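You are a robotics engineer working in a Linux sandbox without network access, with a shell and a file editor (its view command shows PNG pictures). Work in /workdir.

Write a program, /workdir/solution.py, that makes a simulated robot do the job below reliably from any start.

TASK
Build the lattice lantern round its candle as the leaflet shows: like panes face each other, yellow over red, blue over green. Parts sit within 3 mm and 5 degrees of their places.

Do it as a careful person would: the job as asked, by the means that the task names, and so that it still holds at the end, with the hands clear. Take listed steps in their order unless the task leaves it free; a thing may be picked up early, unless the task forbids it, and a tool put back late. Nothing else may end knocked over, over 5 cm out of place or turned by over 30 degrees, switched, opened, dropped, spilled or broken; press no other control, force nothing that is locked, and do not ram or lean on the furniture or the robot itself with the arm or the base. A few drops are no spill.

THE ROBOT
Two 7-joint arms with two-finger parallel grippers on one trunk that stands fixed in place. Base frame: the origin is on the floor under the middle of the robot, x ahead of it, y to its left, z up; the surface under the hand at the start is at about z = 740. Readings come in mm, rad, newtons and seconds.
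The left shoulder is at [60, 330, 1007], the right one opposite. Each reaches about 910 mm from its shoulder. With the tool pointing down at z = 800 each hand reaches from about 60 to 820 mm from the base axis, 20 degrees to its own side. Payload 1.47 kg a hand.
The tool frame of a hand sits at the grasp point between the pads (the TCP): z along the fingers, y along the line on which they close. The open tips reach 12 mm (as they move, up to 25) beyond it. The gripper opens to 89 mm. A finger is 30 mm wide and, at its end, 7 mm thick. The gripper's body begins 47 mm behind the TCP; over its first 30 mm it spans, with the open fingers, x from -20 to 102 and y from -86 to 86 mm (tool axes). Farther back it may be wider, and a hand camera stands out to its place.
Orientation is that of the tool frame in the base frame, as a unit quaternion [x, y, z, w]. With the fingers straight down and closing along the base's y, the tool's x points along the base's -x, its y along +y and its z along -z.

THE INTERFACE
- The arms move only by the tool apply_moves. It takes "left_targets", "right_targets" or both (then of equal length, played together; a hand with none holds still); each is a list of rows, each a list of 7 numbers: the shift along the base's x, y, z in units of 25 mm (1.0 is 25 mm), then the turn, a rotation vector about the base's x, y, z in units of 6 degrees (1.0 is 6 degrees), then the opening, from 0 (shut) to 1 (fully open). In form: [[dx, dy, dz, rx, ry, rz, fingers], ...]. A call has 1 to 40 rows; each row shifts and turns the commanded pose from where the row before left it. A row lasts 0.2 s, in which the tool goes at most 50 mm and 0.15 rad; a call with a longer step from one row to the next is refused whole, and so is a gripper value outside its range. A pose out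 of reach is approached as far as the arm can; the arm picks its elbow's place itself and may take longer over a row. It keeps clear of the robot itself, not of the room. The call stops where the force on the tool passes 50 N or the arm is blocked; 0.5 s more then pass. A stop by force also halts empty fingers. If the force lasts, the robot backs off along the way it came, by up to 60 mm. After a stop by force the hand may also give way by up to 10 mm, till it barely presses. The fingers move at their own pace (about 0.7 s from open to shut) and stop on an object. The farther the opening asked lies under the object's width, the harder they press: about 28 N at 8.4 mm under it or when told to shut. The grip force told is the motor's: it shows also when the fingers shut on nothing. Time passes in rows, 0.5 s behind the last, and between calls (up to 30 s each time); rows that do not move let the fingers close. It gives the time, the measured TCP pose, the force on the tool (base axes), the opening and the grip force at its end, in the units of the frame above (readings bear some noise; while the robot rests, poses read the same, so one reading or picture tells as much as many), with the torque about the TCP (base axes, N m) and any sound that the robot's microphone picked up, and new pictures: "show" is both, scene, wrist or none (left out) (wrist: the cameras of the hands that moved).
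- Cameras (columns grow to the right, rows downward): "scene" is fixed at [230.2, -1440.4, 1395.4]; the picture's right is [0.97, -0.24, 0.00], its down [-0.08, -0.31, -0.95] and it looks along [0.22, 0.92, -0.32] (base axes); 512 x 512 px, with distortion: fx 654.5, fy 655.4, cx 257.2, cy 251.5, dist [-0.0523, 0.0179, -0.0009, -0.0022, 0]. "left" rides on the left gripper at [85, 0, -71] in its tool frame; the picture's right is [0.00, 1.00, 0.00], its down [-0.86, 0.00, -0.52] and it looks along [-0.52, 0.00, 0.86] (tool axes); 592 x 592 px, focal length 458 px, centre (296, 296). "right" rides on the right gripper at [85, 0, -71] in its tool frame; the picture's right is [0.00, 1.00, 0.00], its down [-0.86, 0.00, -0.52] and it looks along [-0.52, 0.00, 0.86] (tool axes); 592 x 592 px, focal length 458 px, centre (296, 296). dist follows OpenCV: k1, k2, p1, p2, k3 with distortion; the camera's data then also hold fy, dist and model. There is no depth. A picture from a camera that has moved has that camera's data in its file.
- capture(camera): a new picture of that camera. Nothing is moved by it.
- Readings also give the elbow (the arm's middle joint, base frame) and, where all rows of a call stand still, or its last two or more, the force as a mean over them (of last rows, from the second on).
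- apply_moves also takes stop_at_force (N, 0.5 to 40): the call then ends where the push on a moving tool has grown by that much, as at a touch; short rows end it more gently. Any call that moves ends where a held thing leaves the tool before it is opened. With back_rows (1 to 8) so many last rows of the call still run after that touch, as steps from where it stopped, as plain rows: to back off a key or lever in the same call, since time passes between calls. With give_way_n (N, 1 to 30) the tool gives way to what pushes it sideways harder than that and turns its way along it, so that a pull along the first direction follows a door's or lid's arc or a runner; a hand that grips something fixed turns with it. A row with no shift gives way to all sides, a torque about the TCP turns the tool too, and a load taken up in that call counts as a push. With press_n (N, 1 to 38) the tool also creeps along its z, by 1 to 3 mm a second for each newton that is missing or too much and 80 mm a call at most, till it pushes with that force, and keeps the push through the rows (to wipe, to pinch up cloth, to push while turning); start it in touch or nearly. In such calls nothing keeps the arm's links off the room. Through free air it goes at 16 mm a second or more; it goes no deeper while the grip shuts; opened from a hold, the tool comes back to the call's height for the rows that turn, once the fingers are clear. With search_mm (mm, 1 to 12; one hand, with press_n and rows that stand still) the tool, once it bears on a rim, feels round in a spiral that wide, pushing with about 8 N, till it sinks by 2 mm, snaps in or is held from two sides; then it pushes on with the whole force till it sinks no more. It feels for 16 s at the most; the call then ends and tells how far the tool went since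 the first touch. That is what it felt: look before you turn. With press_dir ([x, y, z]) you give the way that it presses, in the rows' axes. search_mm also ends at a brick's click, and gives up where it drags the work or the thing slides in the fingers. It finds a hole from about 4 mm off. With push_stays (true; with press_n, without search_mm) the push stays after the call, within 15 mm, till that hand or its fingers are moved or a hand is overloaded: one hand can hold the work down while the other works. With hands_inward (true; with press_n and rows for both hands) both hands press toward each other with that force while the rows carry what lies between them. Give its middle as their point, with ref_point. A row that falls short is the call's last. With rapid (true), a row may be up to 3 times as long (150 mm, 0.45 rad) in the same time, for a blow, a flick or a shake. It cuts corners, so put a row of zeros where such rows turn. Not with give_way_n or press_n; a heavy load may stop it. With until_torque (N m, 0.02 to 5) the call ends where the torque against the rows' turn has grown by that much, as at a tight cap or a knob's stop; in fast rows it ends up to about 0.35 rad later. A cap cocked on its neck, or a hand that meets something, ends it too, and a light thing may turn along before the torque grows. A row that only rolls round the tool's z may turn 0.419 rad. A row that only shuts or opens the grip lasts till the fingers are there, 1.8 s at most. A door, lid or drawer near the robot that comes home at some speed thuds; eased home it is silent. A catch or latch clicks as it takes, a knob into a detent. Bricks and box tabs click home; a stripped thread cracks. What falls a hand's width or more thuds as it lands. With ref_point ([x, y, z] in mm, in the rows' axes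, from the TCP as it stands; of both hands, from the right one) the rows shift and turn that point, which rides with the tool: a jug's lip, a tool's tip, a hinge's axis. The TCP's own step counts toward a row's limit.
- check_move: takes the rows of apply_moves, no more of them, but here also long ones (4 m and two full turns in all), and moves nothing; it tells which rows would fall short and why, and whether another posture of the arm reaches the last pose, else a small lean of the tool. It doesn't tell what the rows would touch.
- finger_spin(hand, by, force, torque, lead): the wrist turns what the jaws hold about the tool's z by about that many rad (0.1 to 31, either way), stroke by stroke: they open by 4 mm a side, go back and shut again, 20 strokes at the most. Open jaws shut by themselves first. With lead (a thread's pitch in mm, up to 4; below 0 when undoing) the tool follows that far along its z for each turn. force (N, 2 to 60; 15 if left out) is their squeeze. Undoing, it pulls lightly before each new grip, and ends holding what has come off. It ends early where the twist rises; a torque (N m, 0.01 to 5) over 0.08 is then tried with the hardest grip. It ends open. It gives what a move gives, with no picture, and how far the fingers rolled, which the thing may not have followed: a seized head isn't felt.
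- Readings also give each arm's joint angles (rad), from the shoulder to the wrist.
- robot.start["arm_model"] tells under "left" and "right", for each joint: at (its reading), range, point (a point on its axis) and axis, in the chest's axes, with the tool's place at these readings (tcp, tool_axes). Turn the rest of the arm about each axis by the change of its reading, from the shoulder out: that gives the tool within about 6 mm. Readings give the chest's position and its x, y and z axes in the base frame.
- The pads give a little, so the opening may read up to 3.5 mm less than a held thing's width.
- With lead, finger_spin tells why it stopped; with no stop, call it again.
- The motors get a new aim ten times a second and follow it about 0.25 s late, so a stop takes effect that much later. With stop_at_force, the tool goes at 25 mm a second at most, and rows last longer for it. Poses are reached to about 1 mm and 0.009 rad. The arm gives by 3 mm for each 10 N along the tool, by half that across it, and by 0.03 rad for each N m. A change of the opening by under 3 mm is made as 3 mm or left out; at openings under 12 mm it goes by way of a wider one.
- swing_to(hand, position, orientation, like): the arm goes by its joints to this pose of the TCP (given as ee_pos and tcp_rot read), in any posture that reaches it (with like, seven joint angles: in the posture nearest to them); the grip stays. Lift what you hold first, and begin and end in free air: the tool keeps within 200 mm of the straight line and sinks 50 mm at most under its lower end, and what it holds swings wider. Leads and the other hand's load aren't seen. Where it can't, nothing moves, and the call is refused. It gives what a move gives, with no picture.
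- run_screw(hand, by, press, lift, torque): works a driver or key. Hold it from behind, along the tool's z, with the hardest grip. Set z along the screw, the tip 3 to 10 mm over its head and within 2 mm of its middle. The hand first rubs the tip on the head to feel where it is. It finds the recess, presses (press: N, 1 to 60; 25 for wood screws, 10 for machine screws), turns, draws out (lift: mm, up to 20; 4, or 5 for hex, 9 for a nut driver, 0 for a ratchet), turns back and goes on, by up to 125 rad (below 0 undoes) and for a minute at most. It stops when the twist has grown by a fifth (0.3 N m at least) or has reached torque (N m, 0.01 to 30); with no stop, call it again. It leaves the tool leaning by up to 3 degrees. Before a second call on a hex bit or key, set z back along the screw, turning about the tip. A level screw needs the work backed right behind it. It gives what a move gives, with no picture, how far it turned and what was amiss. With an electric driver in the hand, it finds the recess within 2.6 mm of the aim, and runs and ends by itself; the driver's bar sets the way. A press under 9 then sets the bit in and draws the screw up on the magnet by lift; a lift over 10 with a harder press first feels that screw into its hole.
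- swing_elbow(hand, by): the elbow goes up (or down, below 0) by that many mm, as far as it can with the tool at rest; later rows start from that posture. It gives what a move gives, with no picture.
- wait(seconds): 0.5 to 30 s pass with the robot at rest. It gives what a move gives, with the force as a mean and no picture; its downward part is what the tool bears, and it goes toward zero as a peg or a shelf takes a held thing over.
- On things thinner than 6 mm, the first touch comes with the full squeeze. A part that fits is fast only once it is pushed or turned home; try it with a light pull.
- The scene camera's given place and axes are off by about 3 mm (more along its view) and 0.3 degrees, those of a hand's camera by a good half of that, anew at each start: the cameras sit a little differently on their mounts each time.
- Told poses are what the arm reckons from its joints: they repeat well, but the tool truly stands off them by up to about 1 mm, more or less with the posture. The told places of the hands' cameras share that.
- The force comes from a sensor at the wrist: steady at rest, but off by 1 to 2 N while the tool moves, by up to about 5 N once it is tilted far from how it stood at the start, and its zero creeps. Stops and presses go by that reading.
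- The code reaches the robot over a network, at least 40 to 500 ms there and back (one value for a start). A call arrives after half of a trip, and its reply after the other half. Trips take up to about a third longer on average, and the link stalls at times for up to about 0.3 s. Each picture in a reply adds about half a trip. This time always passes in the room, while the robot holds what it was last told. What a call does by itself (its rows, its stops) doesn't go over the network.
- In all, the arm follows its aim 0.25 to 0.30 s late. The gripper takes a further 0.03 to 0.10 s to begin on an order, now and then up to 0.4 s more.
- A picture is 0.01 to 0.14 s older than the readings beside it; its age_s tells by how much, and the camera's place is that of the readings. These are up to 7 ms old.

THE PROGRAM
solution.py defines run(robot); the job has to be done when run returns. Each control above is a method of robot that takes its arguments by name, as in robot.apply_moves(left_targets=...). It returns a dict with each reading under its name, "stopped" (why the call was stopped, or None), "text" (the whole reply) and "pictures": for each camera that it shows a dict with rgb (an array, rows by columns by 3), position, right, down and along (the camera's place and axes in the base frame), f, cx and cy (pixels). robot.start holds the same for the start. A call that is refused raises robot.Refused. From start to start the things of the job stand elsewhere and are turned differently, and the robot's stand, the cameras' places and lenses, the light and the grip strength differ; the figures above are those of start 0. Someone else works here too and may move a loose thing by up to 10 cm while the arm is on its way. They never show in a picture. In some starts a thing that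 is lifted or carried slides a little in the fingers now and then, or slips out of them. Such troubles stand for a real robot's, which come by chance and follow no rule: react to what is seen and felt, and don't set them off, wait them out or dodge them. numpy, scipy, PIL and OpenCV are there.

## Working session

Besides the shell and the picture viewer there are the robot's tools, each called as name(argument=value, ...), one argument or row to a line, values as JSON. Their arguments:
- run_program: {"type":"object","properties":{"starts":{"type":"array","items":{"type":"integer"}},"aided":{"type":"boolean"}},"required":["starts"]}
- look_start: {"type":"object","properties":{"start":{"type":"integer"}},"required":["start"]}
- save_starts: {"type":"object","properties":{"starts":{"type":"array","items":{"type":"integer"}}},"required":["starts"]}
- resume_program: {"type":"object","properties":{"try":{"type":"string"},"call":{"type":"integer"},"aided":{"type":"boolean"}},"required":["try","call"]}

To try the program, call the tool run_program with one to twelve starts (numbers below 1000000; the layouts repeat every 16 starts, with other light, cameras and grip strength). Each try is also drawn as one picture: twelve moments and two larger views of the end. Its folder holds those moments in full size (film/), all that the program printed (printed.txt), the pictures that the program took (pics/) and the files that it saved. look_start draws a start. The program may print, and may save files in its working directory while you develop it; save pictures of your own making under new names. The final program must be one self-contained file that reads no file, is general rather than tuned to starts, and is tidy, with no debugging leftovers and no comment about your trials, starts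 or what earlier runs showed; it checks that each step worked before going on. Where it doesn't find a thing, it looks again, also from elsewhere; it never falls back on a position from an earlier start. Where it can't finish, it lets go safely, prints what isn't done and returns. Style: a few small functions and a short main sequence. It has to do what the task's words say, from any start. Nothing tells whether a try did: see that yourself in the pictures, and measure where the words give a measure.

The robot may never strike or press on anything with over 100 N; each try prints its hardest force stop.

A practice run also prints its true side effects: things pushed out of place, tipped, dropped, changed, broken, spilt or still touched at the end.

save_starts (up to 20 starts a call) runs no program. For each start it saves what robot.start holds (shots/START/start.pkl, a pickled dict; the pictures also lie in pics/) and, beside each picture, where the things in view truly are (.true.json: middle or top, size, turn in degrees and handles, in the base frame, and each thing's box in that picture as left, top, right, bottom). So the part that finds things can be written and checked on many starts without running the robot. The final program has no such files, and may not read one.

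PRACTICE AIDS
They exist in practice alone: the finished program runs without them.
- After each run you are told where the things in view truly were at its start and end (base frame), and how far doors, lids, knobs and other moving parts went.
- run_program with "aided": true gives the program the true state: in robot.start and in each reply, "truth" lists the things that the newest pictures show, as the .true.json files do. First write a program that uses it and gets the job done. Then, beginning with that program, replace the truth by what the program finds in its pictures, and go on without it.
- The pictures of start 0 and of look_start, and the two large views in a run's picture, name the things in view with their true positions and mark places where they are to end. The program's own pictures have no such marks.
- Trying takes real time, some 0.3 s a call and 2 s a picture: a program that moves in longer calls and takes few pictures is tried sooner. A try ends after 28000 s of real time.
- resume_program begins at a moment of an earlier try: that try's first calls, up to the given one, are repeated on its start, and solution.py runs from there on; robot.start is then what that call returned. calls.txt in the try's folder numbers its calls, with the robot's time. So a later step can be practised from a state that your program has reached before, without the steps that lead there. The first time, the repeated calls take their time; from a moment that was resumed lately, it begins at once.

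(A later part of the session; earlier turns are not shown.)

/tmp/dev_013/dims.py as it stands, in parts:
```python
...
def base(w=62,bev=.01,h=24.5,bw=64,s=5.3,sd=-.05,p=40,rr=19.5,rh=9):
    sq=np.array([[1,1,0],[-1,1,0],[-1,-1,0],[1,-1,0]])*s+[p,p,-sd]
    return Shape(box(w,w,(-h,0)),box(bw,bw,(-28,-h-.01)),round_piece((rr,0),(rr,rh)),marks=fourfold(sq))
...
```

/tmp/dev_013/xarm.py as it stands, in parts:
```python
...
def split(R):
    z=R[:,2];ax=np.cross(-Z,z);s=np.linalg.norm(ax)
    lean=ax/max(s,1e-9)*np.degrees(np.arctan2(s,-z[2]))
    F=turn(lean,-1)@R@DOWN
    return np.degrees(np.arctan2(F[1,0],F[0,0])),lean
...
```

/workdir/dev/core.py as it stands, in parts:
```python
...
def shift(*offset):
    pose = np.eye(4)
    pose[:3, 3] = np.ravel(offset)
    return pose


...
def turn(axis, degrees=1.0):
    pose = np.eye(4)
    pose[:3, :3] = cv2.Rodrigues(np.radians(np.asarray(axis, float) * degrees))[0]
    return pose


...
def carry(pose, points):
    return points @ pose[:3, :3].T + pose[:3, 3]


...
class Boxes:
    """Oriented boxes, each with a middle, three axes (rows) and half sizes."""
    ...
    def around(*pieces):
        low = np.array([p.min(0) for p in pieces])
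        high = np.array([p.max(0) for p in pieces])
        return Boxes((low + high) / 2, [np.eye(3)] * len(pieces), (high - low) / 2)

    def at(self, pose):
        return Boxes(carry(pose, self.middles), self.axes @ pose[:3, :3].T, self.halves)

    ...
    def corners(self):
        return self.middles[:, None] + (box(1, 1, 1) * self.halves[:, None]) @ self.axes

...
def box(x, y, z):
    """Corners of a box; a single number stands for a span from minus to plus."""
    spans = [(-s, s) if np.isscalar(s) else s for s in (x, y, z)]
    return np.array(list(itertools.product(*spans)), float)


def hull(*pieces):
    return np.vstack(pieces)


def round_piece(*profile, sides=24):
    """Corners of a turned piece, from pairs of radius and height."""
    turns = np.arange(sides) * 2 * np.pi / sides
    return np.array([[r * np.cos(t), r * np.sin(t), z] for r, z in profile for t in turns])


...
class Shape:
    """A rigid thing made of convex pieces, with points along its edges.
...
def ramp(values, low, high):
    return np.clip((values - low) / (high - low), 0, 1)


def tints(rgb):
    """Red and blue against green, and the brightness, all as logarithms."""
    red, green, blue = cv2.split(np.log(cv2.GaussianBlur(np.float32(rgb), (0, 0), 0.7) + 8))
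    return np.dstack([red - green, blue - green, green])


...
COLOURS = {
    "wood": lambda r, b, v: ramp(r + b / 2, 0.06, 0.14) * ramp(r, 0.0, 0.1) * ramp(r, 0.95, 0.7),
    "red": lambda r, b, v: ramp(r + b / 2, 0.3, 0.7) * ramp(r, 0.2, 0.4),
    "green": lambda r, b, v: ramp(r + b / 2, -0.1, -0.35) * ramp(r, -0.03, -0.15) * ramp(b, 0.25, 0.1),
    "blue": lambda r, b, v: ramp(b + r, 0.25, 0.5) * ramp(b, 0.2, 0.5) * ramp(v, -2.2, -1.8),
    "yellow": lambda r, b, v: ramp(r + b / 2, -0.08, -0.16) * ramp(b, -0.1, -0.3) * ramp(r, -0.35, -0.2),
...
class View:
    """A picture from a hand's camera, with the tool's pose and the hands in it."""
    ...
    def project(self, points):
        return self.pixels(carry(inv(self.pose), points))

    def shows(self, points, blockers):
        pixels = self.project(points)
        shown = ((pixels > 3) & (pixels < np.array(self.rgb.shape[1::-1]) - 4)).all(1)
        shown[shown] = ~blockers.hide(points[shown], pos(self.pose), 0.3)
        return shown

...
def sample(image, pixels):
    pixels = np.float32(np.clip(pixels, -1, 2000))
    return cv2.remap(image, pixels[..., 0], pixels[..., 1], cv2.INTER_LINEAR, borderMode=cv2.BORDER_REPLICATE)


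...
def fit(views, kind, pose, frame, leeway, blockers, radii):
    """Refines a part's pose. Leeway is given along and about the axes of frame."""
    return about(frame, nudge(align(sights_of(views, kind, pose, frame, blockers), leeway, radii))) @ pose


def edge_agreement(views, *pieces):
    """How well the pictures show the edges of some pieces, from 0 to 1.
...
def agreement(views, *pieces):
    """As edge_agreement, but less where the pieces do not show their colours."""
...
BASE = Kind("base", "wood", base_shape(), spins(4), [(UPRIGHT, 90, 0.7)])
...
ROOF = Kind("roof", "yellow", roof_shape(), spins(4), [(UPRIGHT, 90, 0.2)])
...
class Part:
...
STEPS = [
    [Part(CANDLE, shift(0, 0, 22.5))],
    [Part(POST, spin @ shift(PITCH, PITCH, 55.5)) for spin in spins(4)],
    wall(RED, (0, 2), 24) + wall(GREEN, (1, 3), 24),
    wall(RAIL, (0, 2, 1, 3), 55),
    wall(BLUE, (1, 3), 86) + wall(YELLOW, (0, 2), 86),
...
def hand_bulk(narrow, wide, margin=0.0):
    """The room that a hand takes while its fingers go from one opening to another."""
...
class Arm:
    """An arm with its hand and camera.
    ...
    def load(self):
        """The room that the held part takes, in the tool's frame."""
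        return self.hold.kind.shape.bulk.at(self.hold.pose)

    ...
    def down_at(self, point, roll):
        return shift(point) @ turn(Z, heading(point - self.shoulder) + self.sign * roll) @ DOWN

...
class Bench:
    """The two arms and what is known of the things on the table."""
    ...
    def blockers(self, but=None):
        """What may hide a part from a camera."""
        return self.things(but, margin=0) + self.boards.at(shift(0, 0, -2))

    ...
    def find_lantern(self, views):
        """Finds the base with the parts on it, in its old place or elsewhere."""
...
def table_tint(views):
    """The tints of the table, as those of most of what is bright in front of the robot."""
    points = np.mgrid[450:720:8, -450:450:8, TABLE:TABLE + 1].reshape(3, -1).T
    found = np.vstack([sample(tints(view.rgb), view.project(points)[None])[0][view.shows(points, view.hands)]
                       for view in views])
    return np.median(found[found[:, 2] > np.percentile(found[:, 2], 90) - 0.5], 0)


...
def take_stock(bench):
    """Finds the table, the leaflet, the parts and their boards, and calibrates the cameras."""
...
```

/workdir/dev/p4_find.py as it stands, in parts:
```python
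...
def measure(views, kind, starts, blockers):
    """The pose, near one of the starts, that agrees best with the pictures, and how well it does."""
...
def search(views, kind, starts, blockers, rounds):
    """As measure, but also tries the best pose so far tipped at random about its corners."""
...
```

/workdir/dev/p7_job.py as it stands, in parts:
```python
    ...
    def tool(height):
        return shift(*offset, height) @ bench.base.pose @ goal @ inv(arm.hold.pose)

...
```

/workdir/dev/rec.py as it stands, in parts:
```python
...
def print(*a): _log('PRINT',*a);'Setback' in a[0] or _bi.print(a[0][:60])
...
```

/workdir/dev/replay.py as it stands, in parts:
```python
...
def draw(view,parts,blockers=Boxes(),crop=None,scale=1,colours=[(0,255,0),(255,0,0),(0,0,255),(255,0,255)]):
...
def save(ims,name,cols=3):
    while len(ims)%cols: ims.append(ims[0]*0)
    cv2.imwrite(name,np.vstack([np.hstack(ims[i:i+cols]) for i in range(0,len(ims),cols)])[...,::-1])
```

```bash
cd /workdir/dev; cat > pl.py <<'E'
import json,glob,sys,os,numpy as np
d=glob.glob('/workdir/runs/'+sys.argv[1])[0];a,b=int(sys.argv[2]),int(sys.argv[3])
T={int(l.split()[0]):l.split()[1] for l in open(d+'/calls.txt') if l[0].isdigit()}
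for f in sorted(glob.glob(d+'/pics/*.json'),key=lambda p:int(os.path.basename(p).split('_')[0])):
    n=int(os.path.basename(f).split('_')[0])
    if a<=n<=b:
        j=json.load(open(f));R=np.array([j['right'],j['down'],j['along']]).T
        M=np.array([[0,1,0],[-.857,0,-.515],[-.515,0,.857]]).T;Rt=R@M.T
        print(os.path.basename(f)[:-5],T.get(n),np.round(j['position']-Rt@[85,0,-71]).astype(int).tolist(),end='; ')
E
python3 pl.py 022_start223 860 950; echo; echo; python3 pl.py 022_start214 810 900; echo; echo; python3 pl.py 022_start210 810 950; cat ../runs/022_start223/pics/990_right.json
```

```text
861_right 1335.7 [549, 20, 974]; 864_right 1339.8 [421, -259, 948]; 867_right 1347.5 [421, -260, 948]; 870_right 1349.5 [421, -260, 948]; 875_right 1357.6 [421, -300, 811]; 884_right 1371.1 [579, -35, 949]; 888_right 1374.7 [602, -24, 935]; 897_right 1384.6 [576, -21, 1006]; 900_right 1388.0 [618, 6, 1007]; 903_right 1391.5 [591, 47, 1006]; 906_right 1404.6 [549, 20, 1006]; 911_left 1412.4 [584, 424, 948]; 914_left 1415.6 [584, 424, 948]; 917_left 1418.4 [584, 424, 948]; 922_left 1421.8 [584, 424, 858]; 933_left 1438.9 [564, 25, 987]; 939_left 1443.9 [551, 3, 1015]; 942_left 1449.5 [593, -23, 1015]; 945_left 1455.4 [619, 20, 1015]; 948_left 1458.7 [577, 45, 1015]; 

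811_right 1631.5 [548, -21, 976]; 814_right 1637.1 [590, 5, 976]; 817_right 1641.9 [614, -38, 976]; 820_right 1649.4 [572, -63, 976]; 823_right 1654.2 [384, -450, 950]; 826_right 1660.2 [384, -449, 950]; 830_right 1667.5 [384, -449, 950]; 835_right 1676.3 [390, -410, 812]; 843_right 1687.6 [533, -35, 950]; 847_right 1695.2 [545, -12, 936]; 856_right 1712.9 [547, -21, 1008]; 859_right 1719.0 [590, 4, 1008]; 862_right 1723.3 [614, -39, 1009]; 865_right 1728.4 [572, -64, 1008]; 869_left 1736.8 [525, 270, 949]; 872_left 1741.5 [525, 270, 949]; 875_left 1746.7 [525, 270, 948]; 881_left 1757.5 [525, 270, 858]; 891_left 1775.3 [557, -20, 986]; 897_left 1790.1 [573, 3, 1015]; 900_left 1794.5 [614, -24, 1015]; 

810_right 1230.2 [482, -217, 948]; 813_right 1236.0 [483, -217, 948]; 816_right 1239.4 [481, -216, 948]; 821_right 1247.0 [473, -256, 811]; 829_right 1256.5 [572, -38, 949]; 833_right 1260.1 [599, -41, 934]; 843_right 1272.5 [592, -34, 1006]; 846_right 1275.9 [635, -8, 1006]; 849_right 1285.0 [609, 34, 1006]; 852_right 1289.8 [566, 9, 1007]; 856_left 1296.9 [605, 389, 948]; 859_left 1300.9 [605, 389, 948]; 862_left 1304.2 [605, 390, 948]; 867_left 1307.6 [605, 390, 857]; 877_left 1321.6 [590, 24, 986]; 883_left 1328.9 [567, -7, 1015]; 886_left 1331.5 [609, -33, 1015]; 890_left 1346.3 [634, 9, 1014]; 893_left 1350.4 [592, 35, 1014]; 896_left 1354.5 [617, 30, 1015]; 899_left 1358.1 [624, -14, 1016]; 902_left 1361.7 [581, -29, 1015]; 906_left 1372.7 [428, 487, 1050]; 909_left 1377.4 [644, 475, 1050]; 912_left 1380.8 [693, 316, 1050]; 915_left 1385.6 [665, 120, 1050]; 918_left 1387.9 [413, 145, 1050]; 921_left 1390.8 [429, 347, 1050]; 925_right 1395.5 [423, -455, 1050]; 928_right 1399.0 [661, -458, 1050]; 931_right 1402.8 [686, -307, 1050]; 934_right 1406.3 [652, -122, 1050];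 937_right 1409.8 [417, -147, 1051]; 941_right 1418.7 [423, -335, 1050]; 945_left None [627, 100, 948]; 948_left None [626, 100, 948]; {"position": [634.1, -226.8, 1120.8], "right": [-0.9916, 0.1295, -0.0021], "down": [0.1099, 0.8503, 0.5147], "along": [0.0684, 0.5101, -0.8574], "f": 458.2, "cx": 296.0, "cy": 296.0, "age_s": 0.101}
```

```bash
cd /workdir/runs; sed -n 922,938p 022_start223/calls.txt | tr '\n' ';'; echo; sed -n 881,896p 022_start214/calls.txt| tr '\n' ';'; echo; sed -n 867,882p 022_start210/calls.txt| tr '\n' ';'; python3 - <<'E'
import cv2,numpy as np
L=[('223',['911_left','922_left','933_left']),('214',['869_left','881_left','891_left']),('210',['856_left','867_left','877_left'])]
cv2.imwrite('/workdir/dev/o.png',np.vstack([np.hstack([cv2.resize(cv2.imread(f'022_start{s}/pics/{p}.png'),(400,400),interpolation=cv2.INTER_AREA) for p in ps]) for s,ps in L]))
E
grep -h -A8 "===== roof" 016_*/out.txt 017_*/out.txt | grep -E "grasped|weight|held|  !" | cut -c1-130 | head -70
```

```text
922 1421.8 s capture;923 1424.1 s swing_to;924 1428.7 s swing_to;925 1429.5 s apply_moves;926 1429.5 s capture;927 1431.4 s swing_to;928 1432.2 s apply_moves;929 1432.2 s capture;930 1434.8 s swing_to;931 1435.6 s apply_moves;932 1435.6 s capture;933 1438.9 s swing_to;934 1439.7 s apply_moves;935 1439.8 s capture;936 1441.6 s swing_to;937 1442.4 s apply_moves;938 1442.5 s capture;
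881 1757.5 s capture;882 1760.8 s swing_to;883 1762.0 s apply_moves;884 1762.5 s capture;885 1766.6 s swing_to;886 1767.9 s apply_moves;887 1768.4 s capture;888 1771.0 s swing_to;889 1772.3 s apply_moves;890 1772.9 s capture;891 1775.3 s swing_to;892 1776.5 s apply_moves;893 1777.0 s capture;894 1783.7 s swing_to;895 1788.3 s swing_to;896 1789.5 s apply_moves;
867 1307.6 s capture;868 1309.8 s swing_to;869 1314.1 s swing_to;870 1314.9 s apply_moves;871 1315.0 s capture;872 1317.1 s swing_to;873 1317.9 s apply_moves;874 1318.0 s capture;875 1320.7 s swing_to;876 1321.5 s apply_moves;877 1321.6 s capture;878 1325.0 s swing_to;879 1325.8 s apply_moves;880 1325.9 s capture;881 1328.0 s swing_to;882 1328.8 s apply_moves; 798  1286  grasped left op 22.0 cost 0 depth 23.5 use seat lean 0 roll 179
 800  1290  weight 1.2 roof
 803  1294  held #142 [-0.   0.  -1.2] [-0.  -0.   0.1] s0.46 
 807  1298  held #144 [-0.  0.  0.] [-0. -0. -0.] s0.48 
 853  1369  grasped left op 21.6 cost 0 depth 23.5 use seat lean 0 roll 193
 855  1373  weight 1.4 roof
 858  1376  held #149 [-0.   0.  -1.8] [-0.  -0.   0.2] s0.51 
 862  1379  held #151 [-0.  0.  0.] [-0. -0. -0.] s0.50 
 817  1253  grasped left op 21.5 cost 0 depth 23.5 use seat lean 0 roll 175
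 819  1257  weight 1.9 roof
 822  1260  held #156 [ 0.  -0.  -0.7] [0.  0.  0.1] s0.56 
 826  1263  held #158 [-0. -0.  0.] [ 0. -0. -0.] s0.58 
 928  1595  grasped left op 21.6 cost 0 depth 23.5 use seat lean 14 roll 167
 930  1599  weight 0.8 roof
 933  1602  held #150 [ 0.  -0.  -0.7] [ 0.   0.  -0.3] s0.39 
 937  1606  held #152 [ 0.  -0.  -0.1] [ 0.   0.  -0.2] s0.38 
1076  1995  grasped left op 22.0 cost 0 depth 23.5 use seat lean 0 roll 165
1078  1999  weight 1.6 roof
1081  2003  held #161 [-0.   0.  -0.7] [-0.  -0.   0.3] s0.54 
1085  2009  held #163 [-0.   0.   0.1] [-0. -0. -0.] s0.55 
 865  1379  grasped left op 22.0 cost 0 depth 23.5 use seat lean 0 roll 167
 867  1383  weight 1.7 roof
 870  1387  held #146 [ 0.   0.  -0.2] [-0.   0.   0.2] s0.47 
 874  1390  held #148 [ 0.   0.  -0.2] [-0.   0.   0.1] s0.44 
 879  1400  grasped left op 22.0 cost 0 depth 23.5 use seat lean 0 roll 187
 881  1404  weight 1.4 roof
 884  1406  held #147 [-0.  -0.  -0.8] [ 0.  -0.   0.1] s0.47 
 888  1410  held #149 [-0. -0.  0.] [ 0. -0. -0.] s0.44 
 767  1232  grasped left op 22.1 cost 0 depth 23.5 use seat lean 0 roll 176
 769  1236  weight 0.9 roof
 772  1240  held #140 [ 0.   0.  -0.8] [-0.   0.  -0.2] s0.42 
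 776  1243  held #142 [-0.   0.  -0.3] [-0. -0.  0.] s0.43 
 853  1329  grasped left op 22.0 cost 0 depth 23.5 use seat lean 0 roll 181
 855  1333  weight 1.1 roof
 858  1335  held #146 [-0.   0.  -1.3] [ 0.  -0.  -0.2] s0.46 
 862  1338  held #148 [-0.  -0.   0.1] [ 0.  -0.  -0.1] s0.45 
 822  1318  grasped left op 21.6 cost 0 depth 23.5 use seat lean 0 roll 167
 824  1322  weight 1.3 roof
 827  1325  held #144 [0.  0.  0.6] [-0.  0.  0.] s0.44 
 831  1328  held #146 [ 0.   0.  -0.1] [-0.   0.  -0.2] s0.42 
 724  1130  grasped left op 22.1 cost 0 depth 23.5 use seat lean 0 roll 186
 726  1134  weight 1.2 roof
 729  1138  held #136 [-0.   0.  -0.6] [-0. -0. -0.] s0.47 
 733  1140  held #138 [-0.   0.   0.1] [-0. -0.  0.] s0.46 
 918  1472  grasped left op 22.0 cost 0 depth 23.5 use seat lean 0 roll 175
 920  1475  weight 1.5 roof
 923  1480  held #146 [ 0.  -0.  -0.6] [ 0.   0.  -0.1] s0.53 
 927  1483  held #148 [ 0. -0.  0.] [0. 0. 0.] s0.53 
1007  1557  grasped left op 22.0 cost 0 depth 23.5 use seat lean 0 roll 179
1009  1560  weight 1.0 roof
1012  1563  held #156 [-0.  -0.  -0.8] [ 0.  -0.  -3.5] s0.38 
1016  1566  held #158 [-0.  -0.   0.8] [ 0.  -0.  -0.7] s0.44 
1271  1945  grasped left op 21.6 cost 0 depth 23.5 use seat lean 0 roll 193
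1273  1949  weight 1.5 roof
1276  1952  held #166 [ 0. -0. -1.] [ 0.   0.  -0.2] s0.53 
1280  1955  held #168 [ 0.  -0.   0.1] [0.  0.  0.2] s0.50 
1004  1550  grasped left op 21.6 cost 0 depth 23.5 use seat lean 14 roll 167
1006  1554  weight 1.5 roof
1009  1557  held #154 [ 0.   0.  -0.5] [-0.   0.   0.1] s0.52 
1013  1560  held #156 [0.  0.  0.1] [-0.   0.  -0.1] s0.49 
1268  2081  grasped left op 21.6 cost 0 depth 23.5 use seat lean 0 roll 195
1271  2086   ! apply l [535.2 507.6 922.2] F [-1.6 -0.8  0.8] op 33.6 ['heard: thud']
1384  2252  grasped left op 22.1 cost 0 depth 23.5 use seat lean 0 roll 175
1386  2256  weight 1.8 roof
1389  2260  held #183 [-0.   0.  -0.9] [-0.  -0.   0.1] s0.50 
1393  2264  held #185 [-0.   0.   0.1] [-0. -0. -0.] s0.49 
1256  1992  grasped left op 22.1 cost 0 depth 23.5 use seat lean 0 roll 187
1259  1997   ! apply l [524.6 270.8 980. ] F [-0.3  0.2 -0.2] op 33.6 ['heard: thud']
1316  2075  grasped left op 22.1 cost 0 depth 23.5 use seat lean 0 roll 99
1318  2078  weight 1.4 roof
```

View /workdir/dev/o.png

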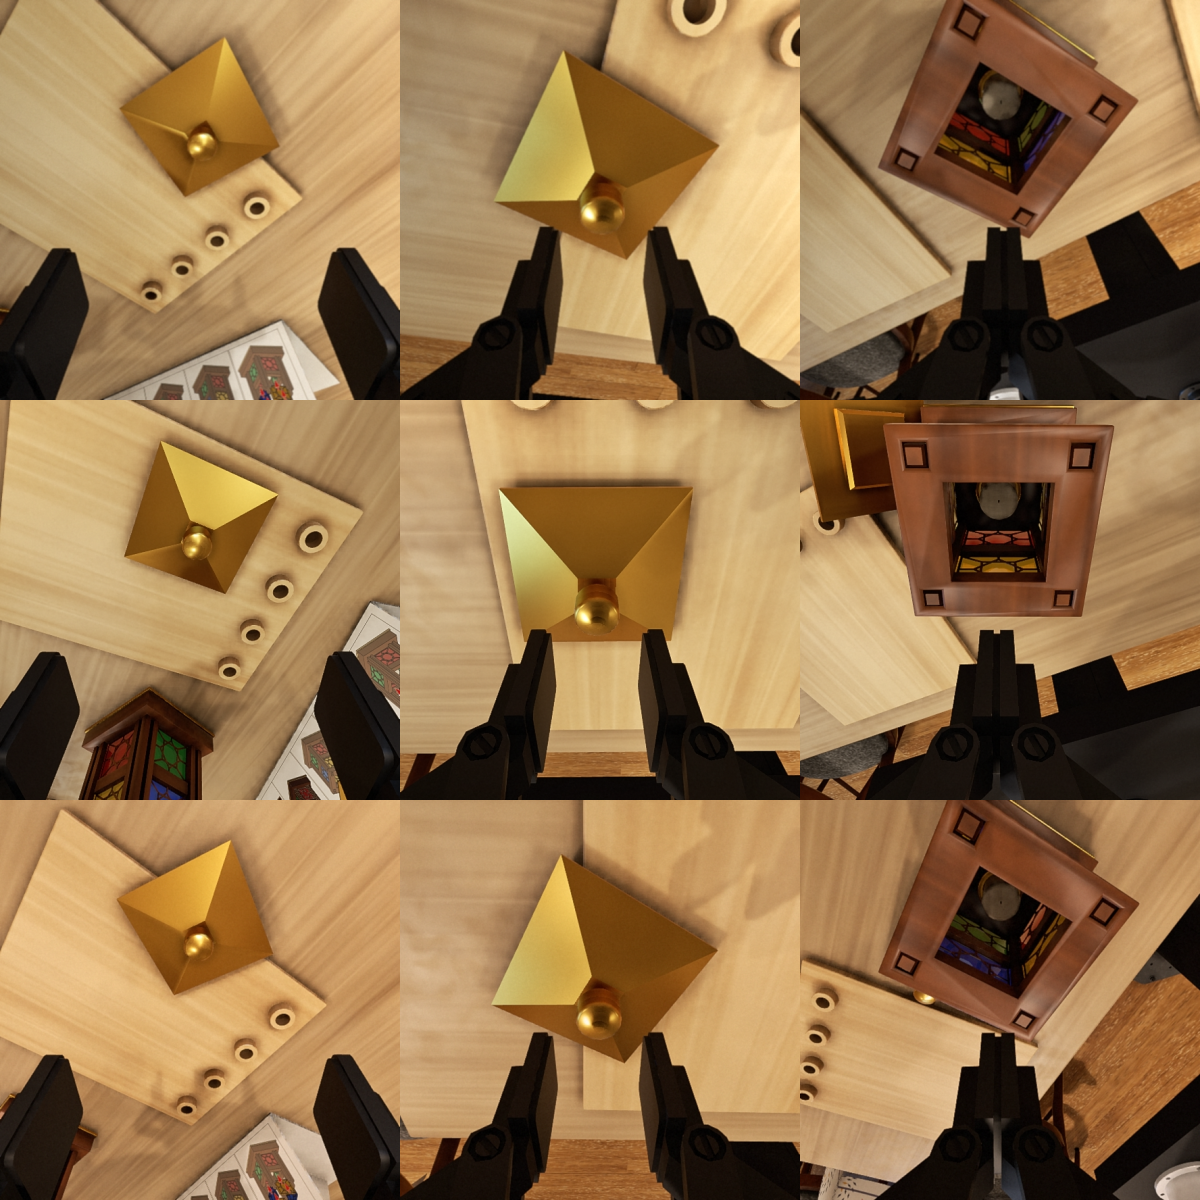

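```bash
cd /workdir/dev
cat > raw.py <<'E'
from replay import *
import json
class Raw:
    "views of a run without recorder (told mounts)"
    def __init__(s,d):
        s.d=d=glob.glob('/workdir/runs/'+d)[0]
        s.f={int(os.path.basename(p).split('_')[0]):p for p in glob.glob(d+'/pics/*.json') if not os.path.basename(p).startswith('000')}
        s.ns=sorted(s.f)
        rb=types.SimpleNamespace(start=pickle.load(open('/workdir/shots/0/start.pkl','rb')))
        s.arms={k:Arm(rb,k) for k in('left','right')}
        for k,a in s.arms.items(): a.table_tint=table_tint([s.view(n) for n in s.ns[:12] if k in s.f[n]])
    def view(s,n,op=88.8):
        j=json.load(open(s.f[n]));j['rgb']=cv2.imread(s.f[n][:-4]+'png')[...,::-1].copy();a=s.arms['left' if 'left' in s.f[n] else 'right']
        v=View(j,a,Boxes());v.hands=hand_bulk(op,op).at(v.tool);v.idx=n;return v
    def surveys(s,after=0):
        vs=[s.view(n) for n in s.ns if n>after];out=[];cur=[]
        for v in vs:
            cur=cur+[v] if abs(v.tool[2,3]-1050)<4 else []
            if len(cur)==12: out.append(cur);cur=[]
        return out
E
cat > t28.py <<'E'
from raw import *
ims=[]
for d,n,p in(('022_start223',940,(636,521,765)),('022_start214',900,(660,59,765))):
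    r=Raw(d);S=r.surveys(n);print(len(S));p=np.array(p,float)
    vs=[v for s in S[:4] for v in s if v.shows(p+box(45,45,10),v.hands).all()]
    print(len(vs));ims+=[draw(v,[],crop=(p,90),scale=1.7) for v in vs[:8]]
save(ims,'o.png',4)
E
python3 t28.py
```

```text
11
8
11
17
```

View /workdir/dev/o.png

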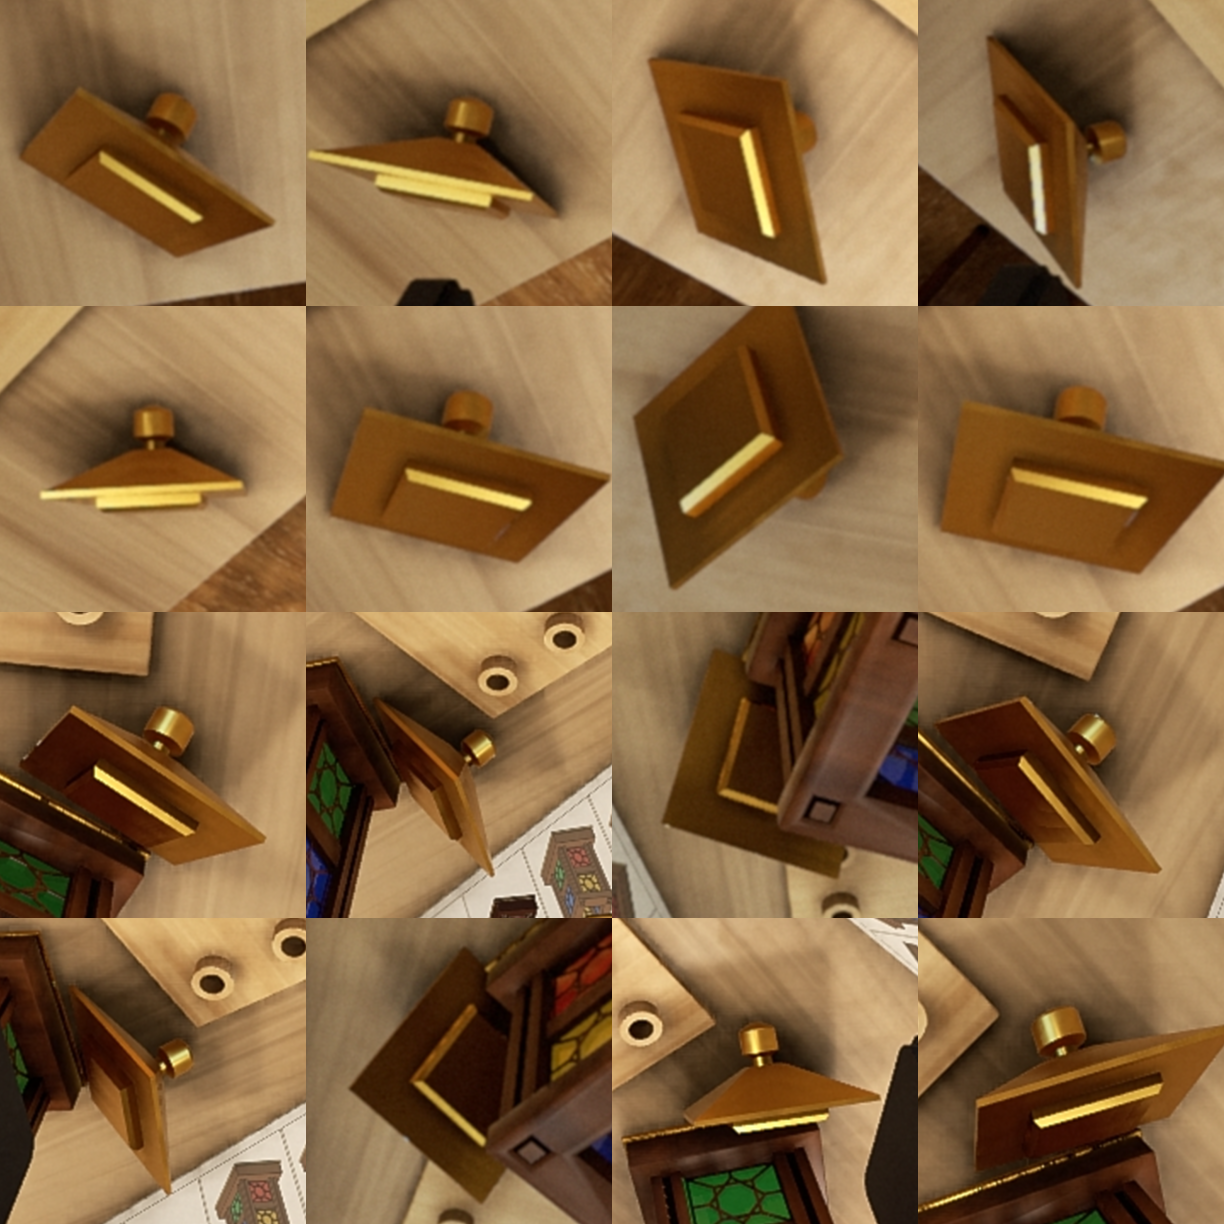

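```bash
cd /workdir/dev; cat > t29.py <<'E'
from raw import *
COLOURS['brass']=lambda r,b,v: ramp(b,-0.15,-0.4)*ramp(r,-0.35,-0.2)
ROOF.colour='brass';ims=[]
for d,n,p,yaw in(('022_start223',940,(636,521,765),45),('022_start214',900,(660,59,765),60)):
    r=Raw(d);S=r.surveys(n);p=np.array(p,float)
    vs=[v for s in S[:4] for v in s if v.shows(p+box(45,45,10),v.hands).all()]
    bl=Boxes.around(box(63,63,(740,768)),box(53,53,(740,893))).at(shift(579,-31,0)@turn(Z,-116)) if '214' in d else Boxes()
    st=[shift(p)@turn(Z,yaw+k)@turn(X,128)@shift(0,0,-21) for k in range(0,360,15)]
    st=sorted(st,key=lambda T:-agreement(vs,(ROOF,T,bl)))[:3]
    T,s=search(vs,ROOF,st,bl,1);print(P(T),s,carry(T,ROOF.shape.corners)[:,2].min(),carry(T,21*Z),T[2,:3]*100,carry(T,ROOF.shape.corners[-48:])[:,2].min())
    for v in vs[:8]:
        q=carry(T,ROOF.shape.filling);t=sample(np.float32(tints(v.rgb)-v.camera.table_tint),v.project(q)[None])[0][v.shows(q,bl+v.hands)]
        print(np.percentile(t,[10,50,90],axis=0).T.round(2).tolist(),COLOURS['yellow'](*t.T).mean().round(2),COLOURS['brass'](*t.T).mean().round(2))
    ims+=[draw(v,[Part(ROOF,T)],bl,crop=(p,80),scale=2.5) for v in [vs[i] for i in((1,4,6) if '223' in d else (1,4,6))]]
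    pickle.dump(T,open('roof_'+d[-3:]+'.pkl','wb'))
save(ims,'o.png',3)
E
python3 t29.py
```

```text
[647.  532.1 777.6] y-44.7 t131.6 0.5702669894343653 738.4660493067222 [636.  520.9 763.7] [ -0.   74.7 -66.5] 738.7150730233313
[[0.02, 0.33, 0.43], [-1.04, -0.8, -0.44], [-1.15, -0.78, -0.05]] 0.31 0.98
[[-0.08, 0.13, 0.39], [-0.97, -0.38, -0.25], [-0.89, -0.4, 0.31]] 0.6 0.76
[[0.24, 0.37, 0.43], [-1.09, -0.95, -0.67], [-1.0, -0.9, -0.53]] 0.44 0.96
[[0.03, 0.31, 0.47], [-1.05, -0.73, -0.13], [-1.2, -0.93, -0.22]] 0.15 0.85
[[-0.06, 0.14, 0.41], [-1.03, -0.6, -0.31], [-0.81, -0.37, 0.33]] 0.64 0.9
[[0.22, 0.33, 0.43], [-1.06, -0.85, -0.67], [-1.05, -0.75, -0.55]] 0.34 0.98
[[0.24, 0.33, 0.39], [-1.04, -0.89, -0.64], [-1.18, -1.08, -0.64]] 0.46 0.97
[[0.17, 0.3, 0.41], [-1.04, -0.79, -0.67], [-1.01, -0.66, -0.39]] 0.35 0.99
[651.2  45.7 781.1] y149.5 t132.7 0.5149462589322202 740.9450576673217 [658.7  59.2 766.9] [  3.2  73.5 -67.8] 741.6977609942967
[[0.05, 0.47, 0.87], [-0.96, -0.61, -0.39], [-1.93, -1.34, -0.02]] 0.21 0.97
[[0.18, 0.35, 0.75], [-0.97, -0.61, -0.3], [-1.83, -0.89, -0.37]] 0.06 0.9
[[0.26, 0.42, 0.55], [-0.96, -0.73, -0.51], [-1.64, -1.38, -0.77]] 0.3 0.99
[[0.15, 0.47, 0.88], [-1.02, -0.67, -0.38], [-1.96, -1.22, -0.31]] 0.2 0.96
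[[0.18, 0.32, 0.79], [-0.9, -0.62, -0.29], [-1.96, -0.74, -0.35]] 0.06 0.9
[[0.39, 0.57, 0.72], [-0.84, -0.49, -0.24], [-2.04, -1.69, -1.24]] 0.06 0.84
[[0.08, 0.36, 0.41], [-1.15, -1.04, -0.38], [-0.84, -0.71, -0.11]] 0.76 0.94
[[0.02, 0.44, 0.84], [-0.94, -0.62, -0.35], [-1.94, -1.32, -0.06]] 0.21 0.94
```

View /workdir/dev/o.png

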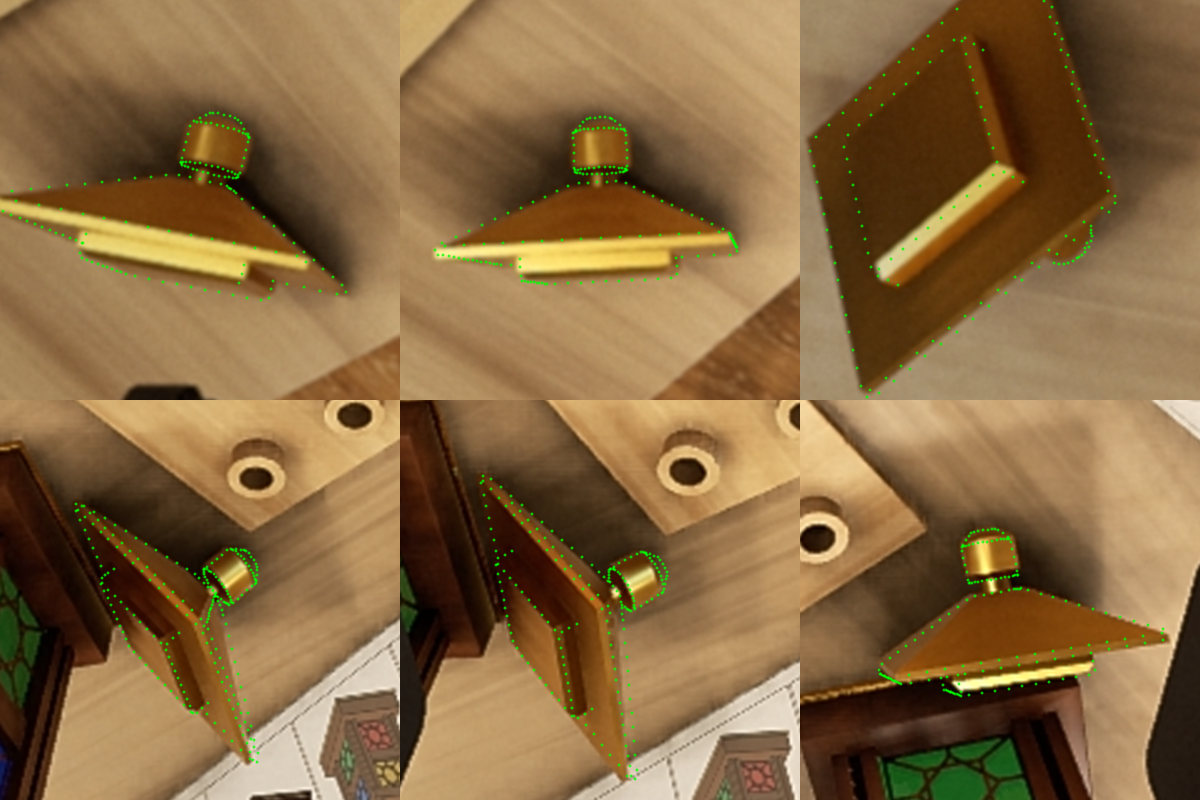

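```bash
cd /workdir/dev; cat >> raw.py <<'E'
    def bench(s):
        "calibrated bench from the run's first pictures"
        f=s.d+'/cal.pkl';b=Bench.__new__(Bench);b.arms=list(s.arms.values());b.leaflet,b.board_poses=Boxes(),{};b.loose,b.seated,b.failed_grips=[],[],[];b.table=b.base=None
        for a in b.arms: a.pose=a.down_at(a.shoulder+[300,70*a.sign,70],250)
        if not os.path.exists(f):
            it=iter(s.ns);b.survey=lambda scatter=0:[s.view(next(it)) for _ in range(12)];b.look_round=lambda a,p,rolls,**k:[s.view(next(it)) for _ in rolls]
            take_stock(b);pickle.dump(({a.side:(a.told_mount,a.mount,a.table_tint,a.offset) for a in b.arms},b.base.pose,b.table,b.bare,(b.leaflet.middles,b.leaflet.axes,b.leaflet.halves),{k.name:v for k,v in b.board_poses.items()}),open(f,'wb'))
        s.cams,base,b.table,b.bare,lf,bp=pickle.load(open(f,'rb'))
        for a in b.arms: a.told_mount,a.mount,a.table_tint,a.offset=s.cams[a.side]
        b.base=Part(BASE,base);b.leaflet=Boxes(*lf);b.board_poses={KINDS[k]:v for k,v in bp.items()};b.loose=[];b.likely=ramp(b.table,-50,40)
        return b
    def fake_rec(s,b):
        enc=lambda p:('P',p.kind.name,p.pose)
        st=dict(base=enc(b.base),loose=[],seated=[enc(p) for p in b.seated],leaflet=('B',b.leaflet.middles,b.leaflet.axes,b.leaflet.halves),board_poses={k.name:v for k,v in b.board_poses.items()})
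        pickle.dump(dict(views=[],calls=[('x',0,[],st,None)],cams=s.cams),open(s.d+'/rec.pkl','wb'))
E
cat > t30.py <<'E'
from raw import *
COLOURS['brass']=lambda r,b,v: np.maximum(COLOURS['yellow'](r,b,v),ramp(b,-0.25,-0.45)*ramp(r,-0.1,0.1))
ROOF.colour='brass';ims=[];D=[]
for d,n in(('022_start223',940),('022_start214',900)):
    r=Raw(d);b=r.bench();S=r.surveys(n);T=pickle.load(open('roof_'+d[-3:]+'.pkl','rb'));p=carry(T,21*Z)
    b.seated=[q for s in STEPS[:-1] for q in s];b.find_lantern(S[0]);print(P(b.base.pose));r.fake_rec(b)
    vs=[v for s in S[:8] for v in s if v.shows(p+box(45,45,10),v.hands).all()][:16];bl=b.blockers()
    T,s=measure(vs,ROOF,[T],bl);print(P(T),s,carry(T,ROOF.shape.corners)[:,2].min(),carry(T,21*Z));D.append([vs,T,bl])
    ims+=[draw(v,[],bl,crop=(p,50),scale=4) for v in [vs[i] for i in(1,4,6)]]
def mk(w,h,w2,h2,r,k0,k1,k2):
    return Shape(hull(box(w,w,(-h,0)),box(w2,w2,(-h2,0))),hull(box(50,50,(0,2.7)),box(9,9,(0,26.5))),round_piece((r,k0),(r,k1),(5.5,k1+k2),sides=16))
def sc(x):
    ROOF.shape=mk(*x);return np.mean([edge_agreement(vs,(ROOF,T,bl)) for vs,T,bl in D])
x=np.array([27,4.5,24.5,9.5,10.5,33,48,.5])
for it in range(3):
    for i in range(8):
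        c=[x+d*np.eye(8)[i] for d in(-1.5,-1,-.5,0,.5,1,1.5)];c=[y for y in c if y[7]>=0];ss=[sc(y) for y in c];x=c[np.argmax(ss)]
        if it==2: print(i,np.round(ss,3).tolist())
    print(x,sc(x))
    for e in D: e[1]=fit(e[0],ROOF,e[1],e[1],[2]*6,e[2],(3,2));print(P(e[1]),carry(e[1],ROOF.shape.corners)[:,2].min(),carry(e[1],ROOF.shape.corners[-48:])[:,2].min())
vs,T,bl=D[0];ims+=[draw(v,[Part(ROOF,T)],bl,crop=(carry(T,21*Z),50),scale=4) for v in [vs[i] for i in(1,4,6)]]
save(ims,'o.png',3)
E
time python3 t30.py
```

```text
[584.9  12.2 768.2] y26.6 t0.0
[648.3 532.9 779.6] y-44.7 t131.5 0.5841271319598481 740.3786449046407 [637.2 521.8 765.7]
[581.5 -31.3 768.1] y64.1 t0.0
[653.9  44.8 780. ] y149.5 t131.4 0.6128841960728829 740.6384450919622 [661.9  58.4 766.1]
[27.   5.  24.5  8.5 11.  33.5 47.   0. ] 0.6824738657509788
[648.3 532.9 779.6] y-44.7 t131.5 740.1890664952765 740.1890664952765
[653.6  44.9 780.1] y149.6 t131.6 740.6558468309458 740.659407827047
[27.   5.  24.5  8.5 11.  33.5 47.   1.5] 0.6844541387399691
[648.3 532.9 779.6] y-44.7 t131.5 740.1917148882178 740.1917148882178
[653.6  44.9 780.1] y149.6 t131.6 740.6583983800019 740.6651815913708
0 [0.677, 0.68, 0.681, 0.685, 0.681, 0.672, 0.662]
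1 [0.664, 0.672, 0.68, 0.685, 0.681, 0.672, 0.66]
2 [0.664, 0.675, 0.68, 0.685, 0.683, 0.676, 0.668]
3 [0.652, 0.668, 0.681, 0.685, 0.678, 0.664, 0.648]
4 [0.652, 0.667, 0.679, 0.685, 0.681, 0.67, 0.654]
5 [0.666, 0.675, 0.681, 0.685, 0.682, 0.676, 0.667]
6 [0.668, 0.675, 0.681, 0.685, 0.684, 0.68, 0.673]
7 [0.684, 0.684, 0.684, 0.685, 0.684, 0.684, 0.684]
[27.   5.  24.5  8.5 11.  33.5 47.   1.5] 0.6845546043867387
[648.3 532.9 779.6] y-44.7 t131.5 740.2018180296644 740.2018180296644
[653.6  44.9 780.1] y149.6 t131.6 740.6599135747448 740.6635359661925
real	1m40.648s
user	1m40.710s
sys	0m1.802s
```

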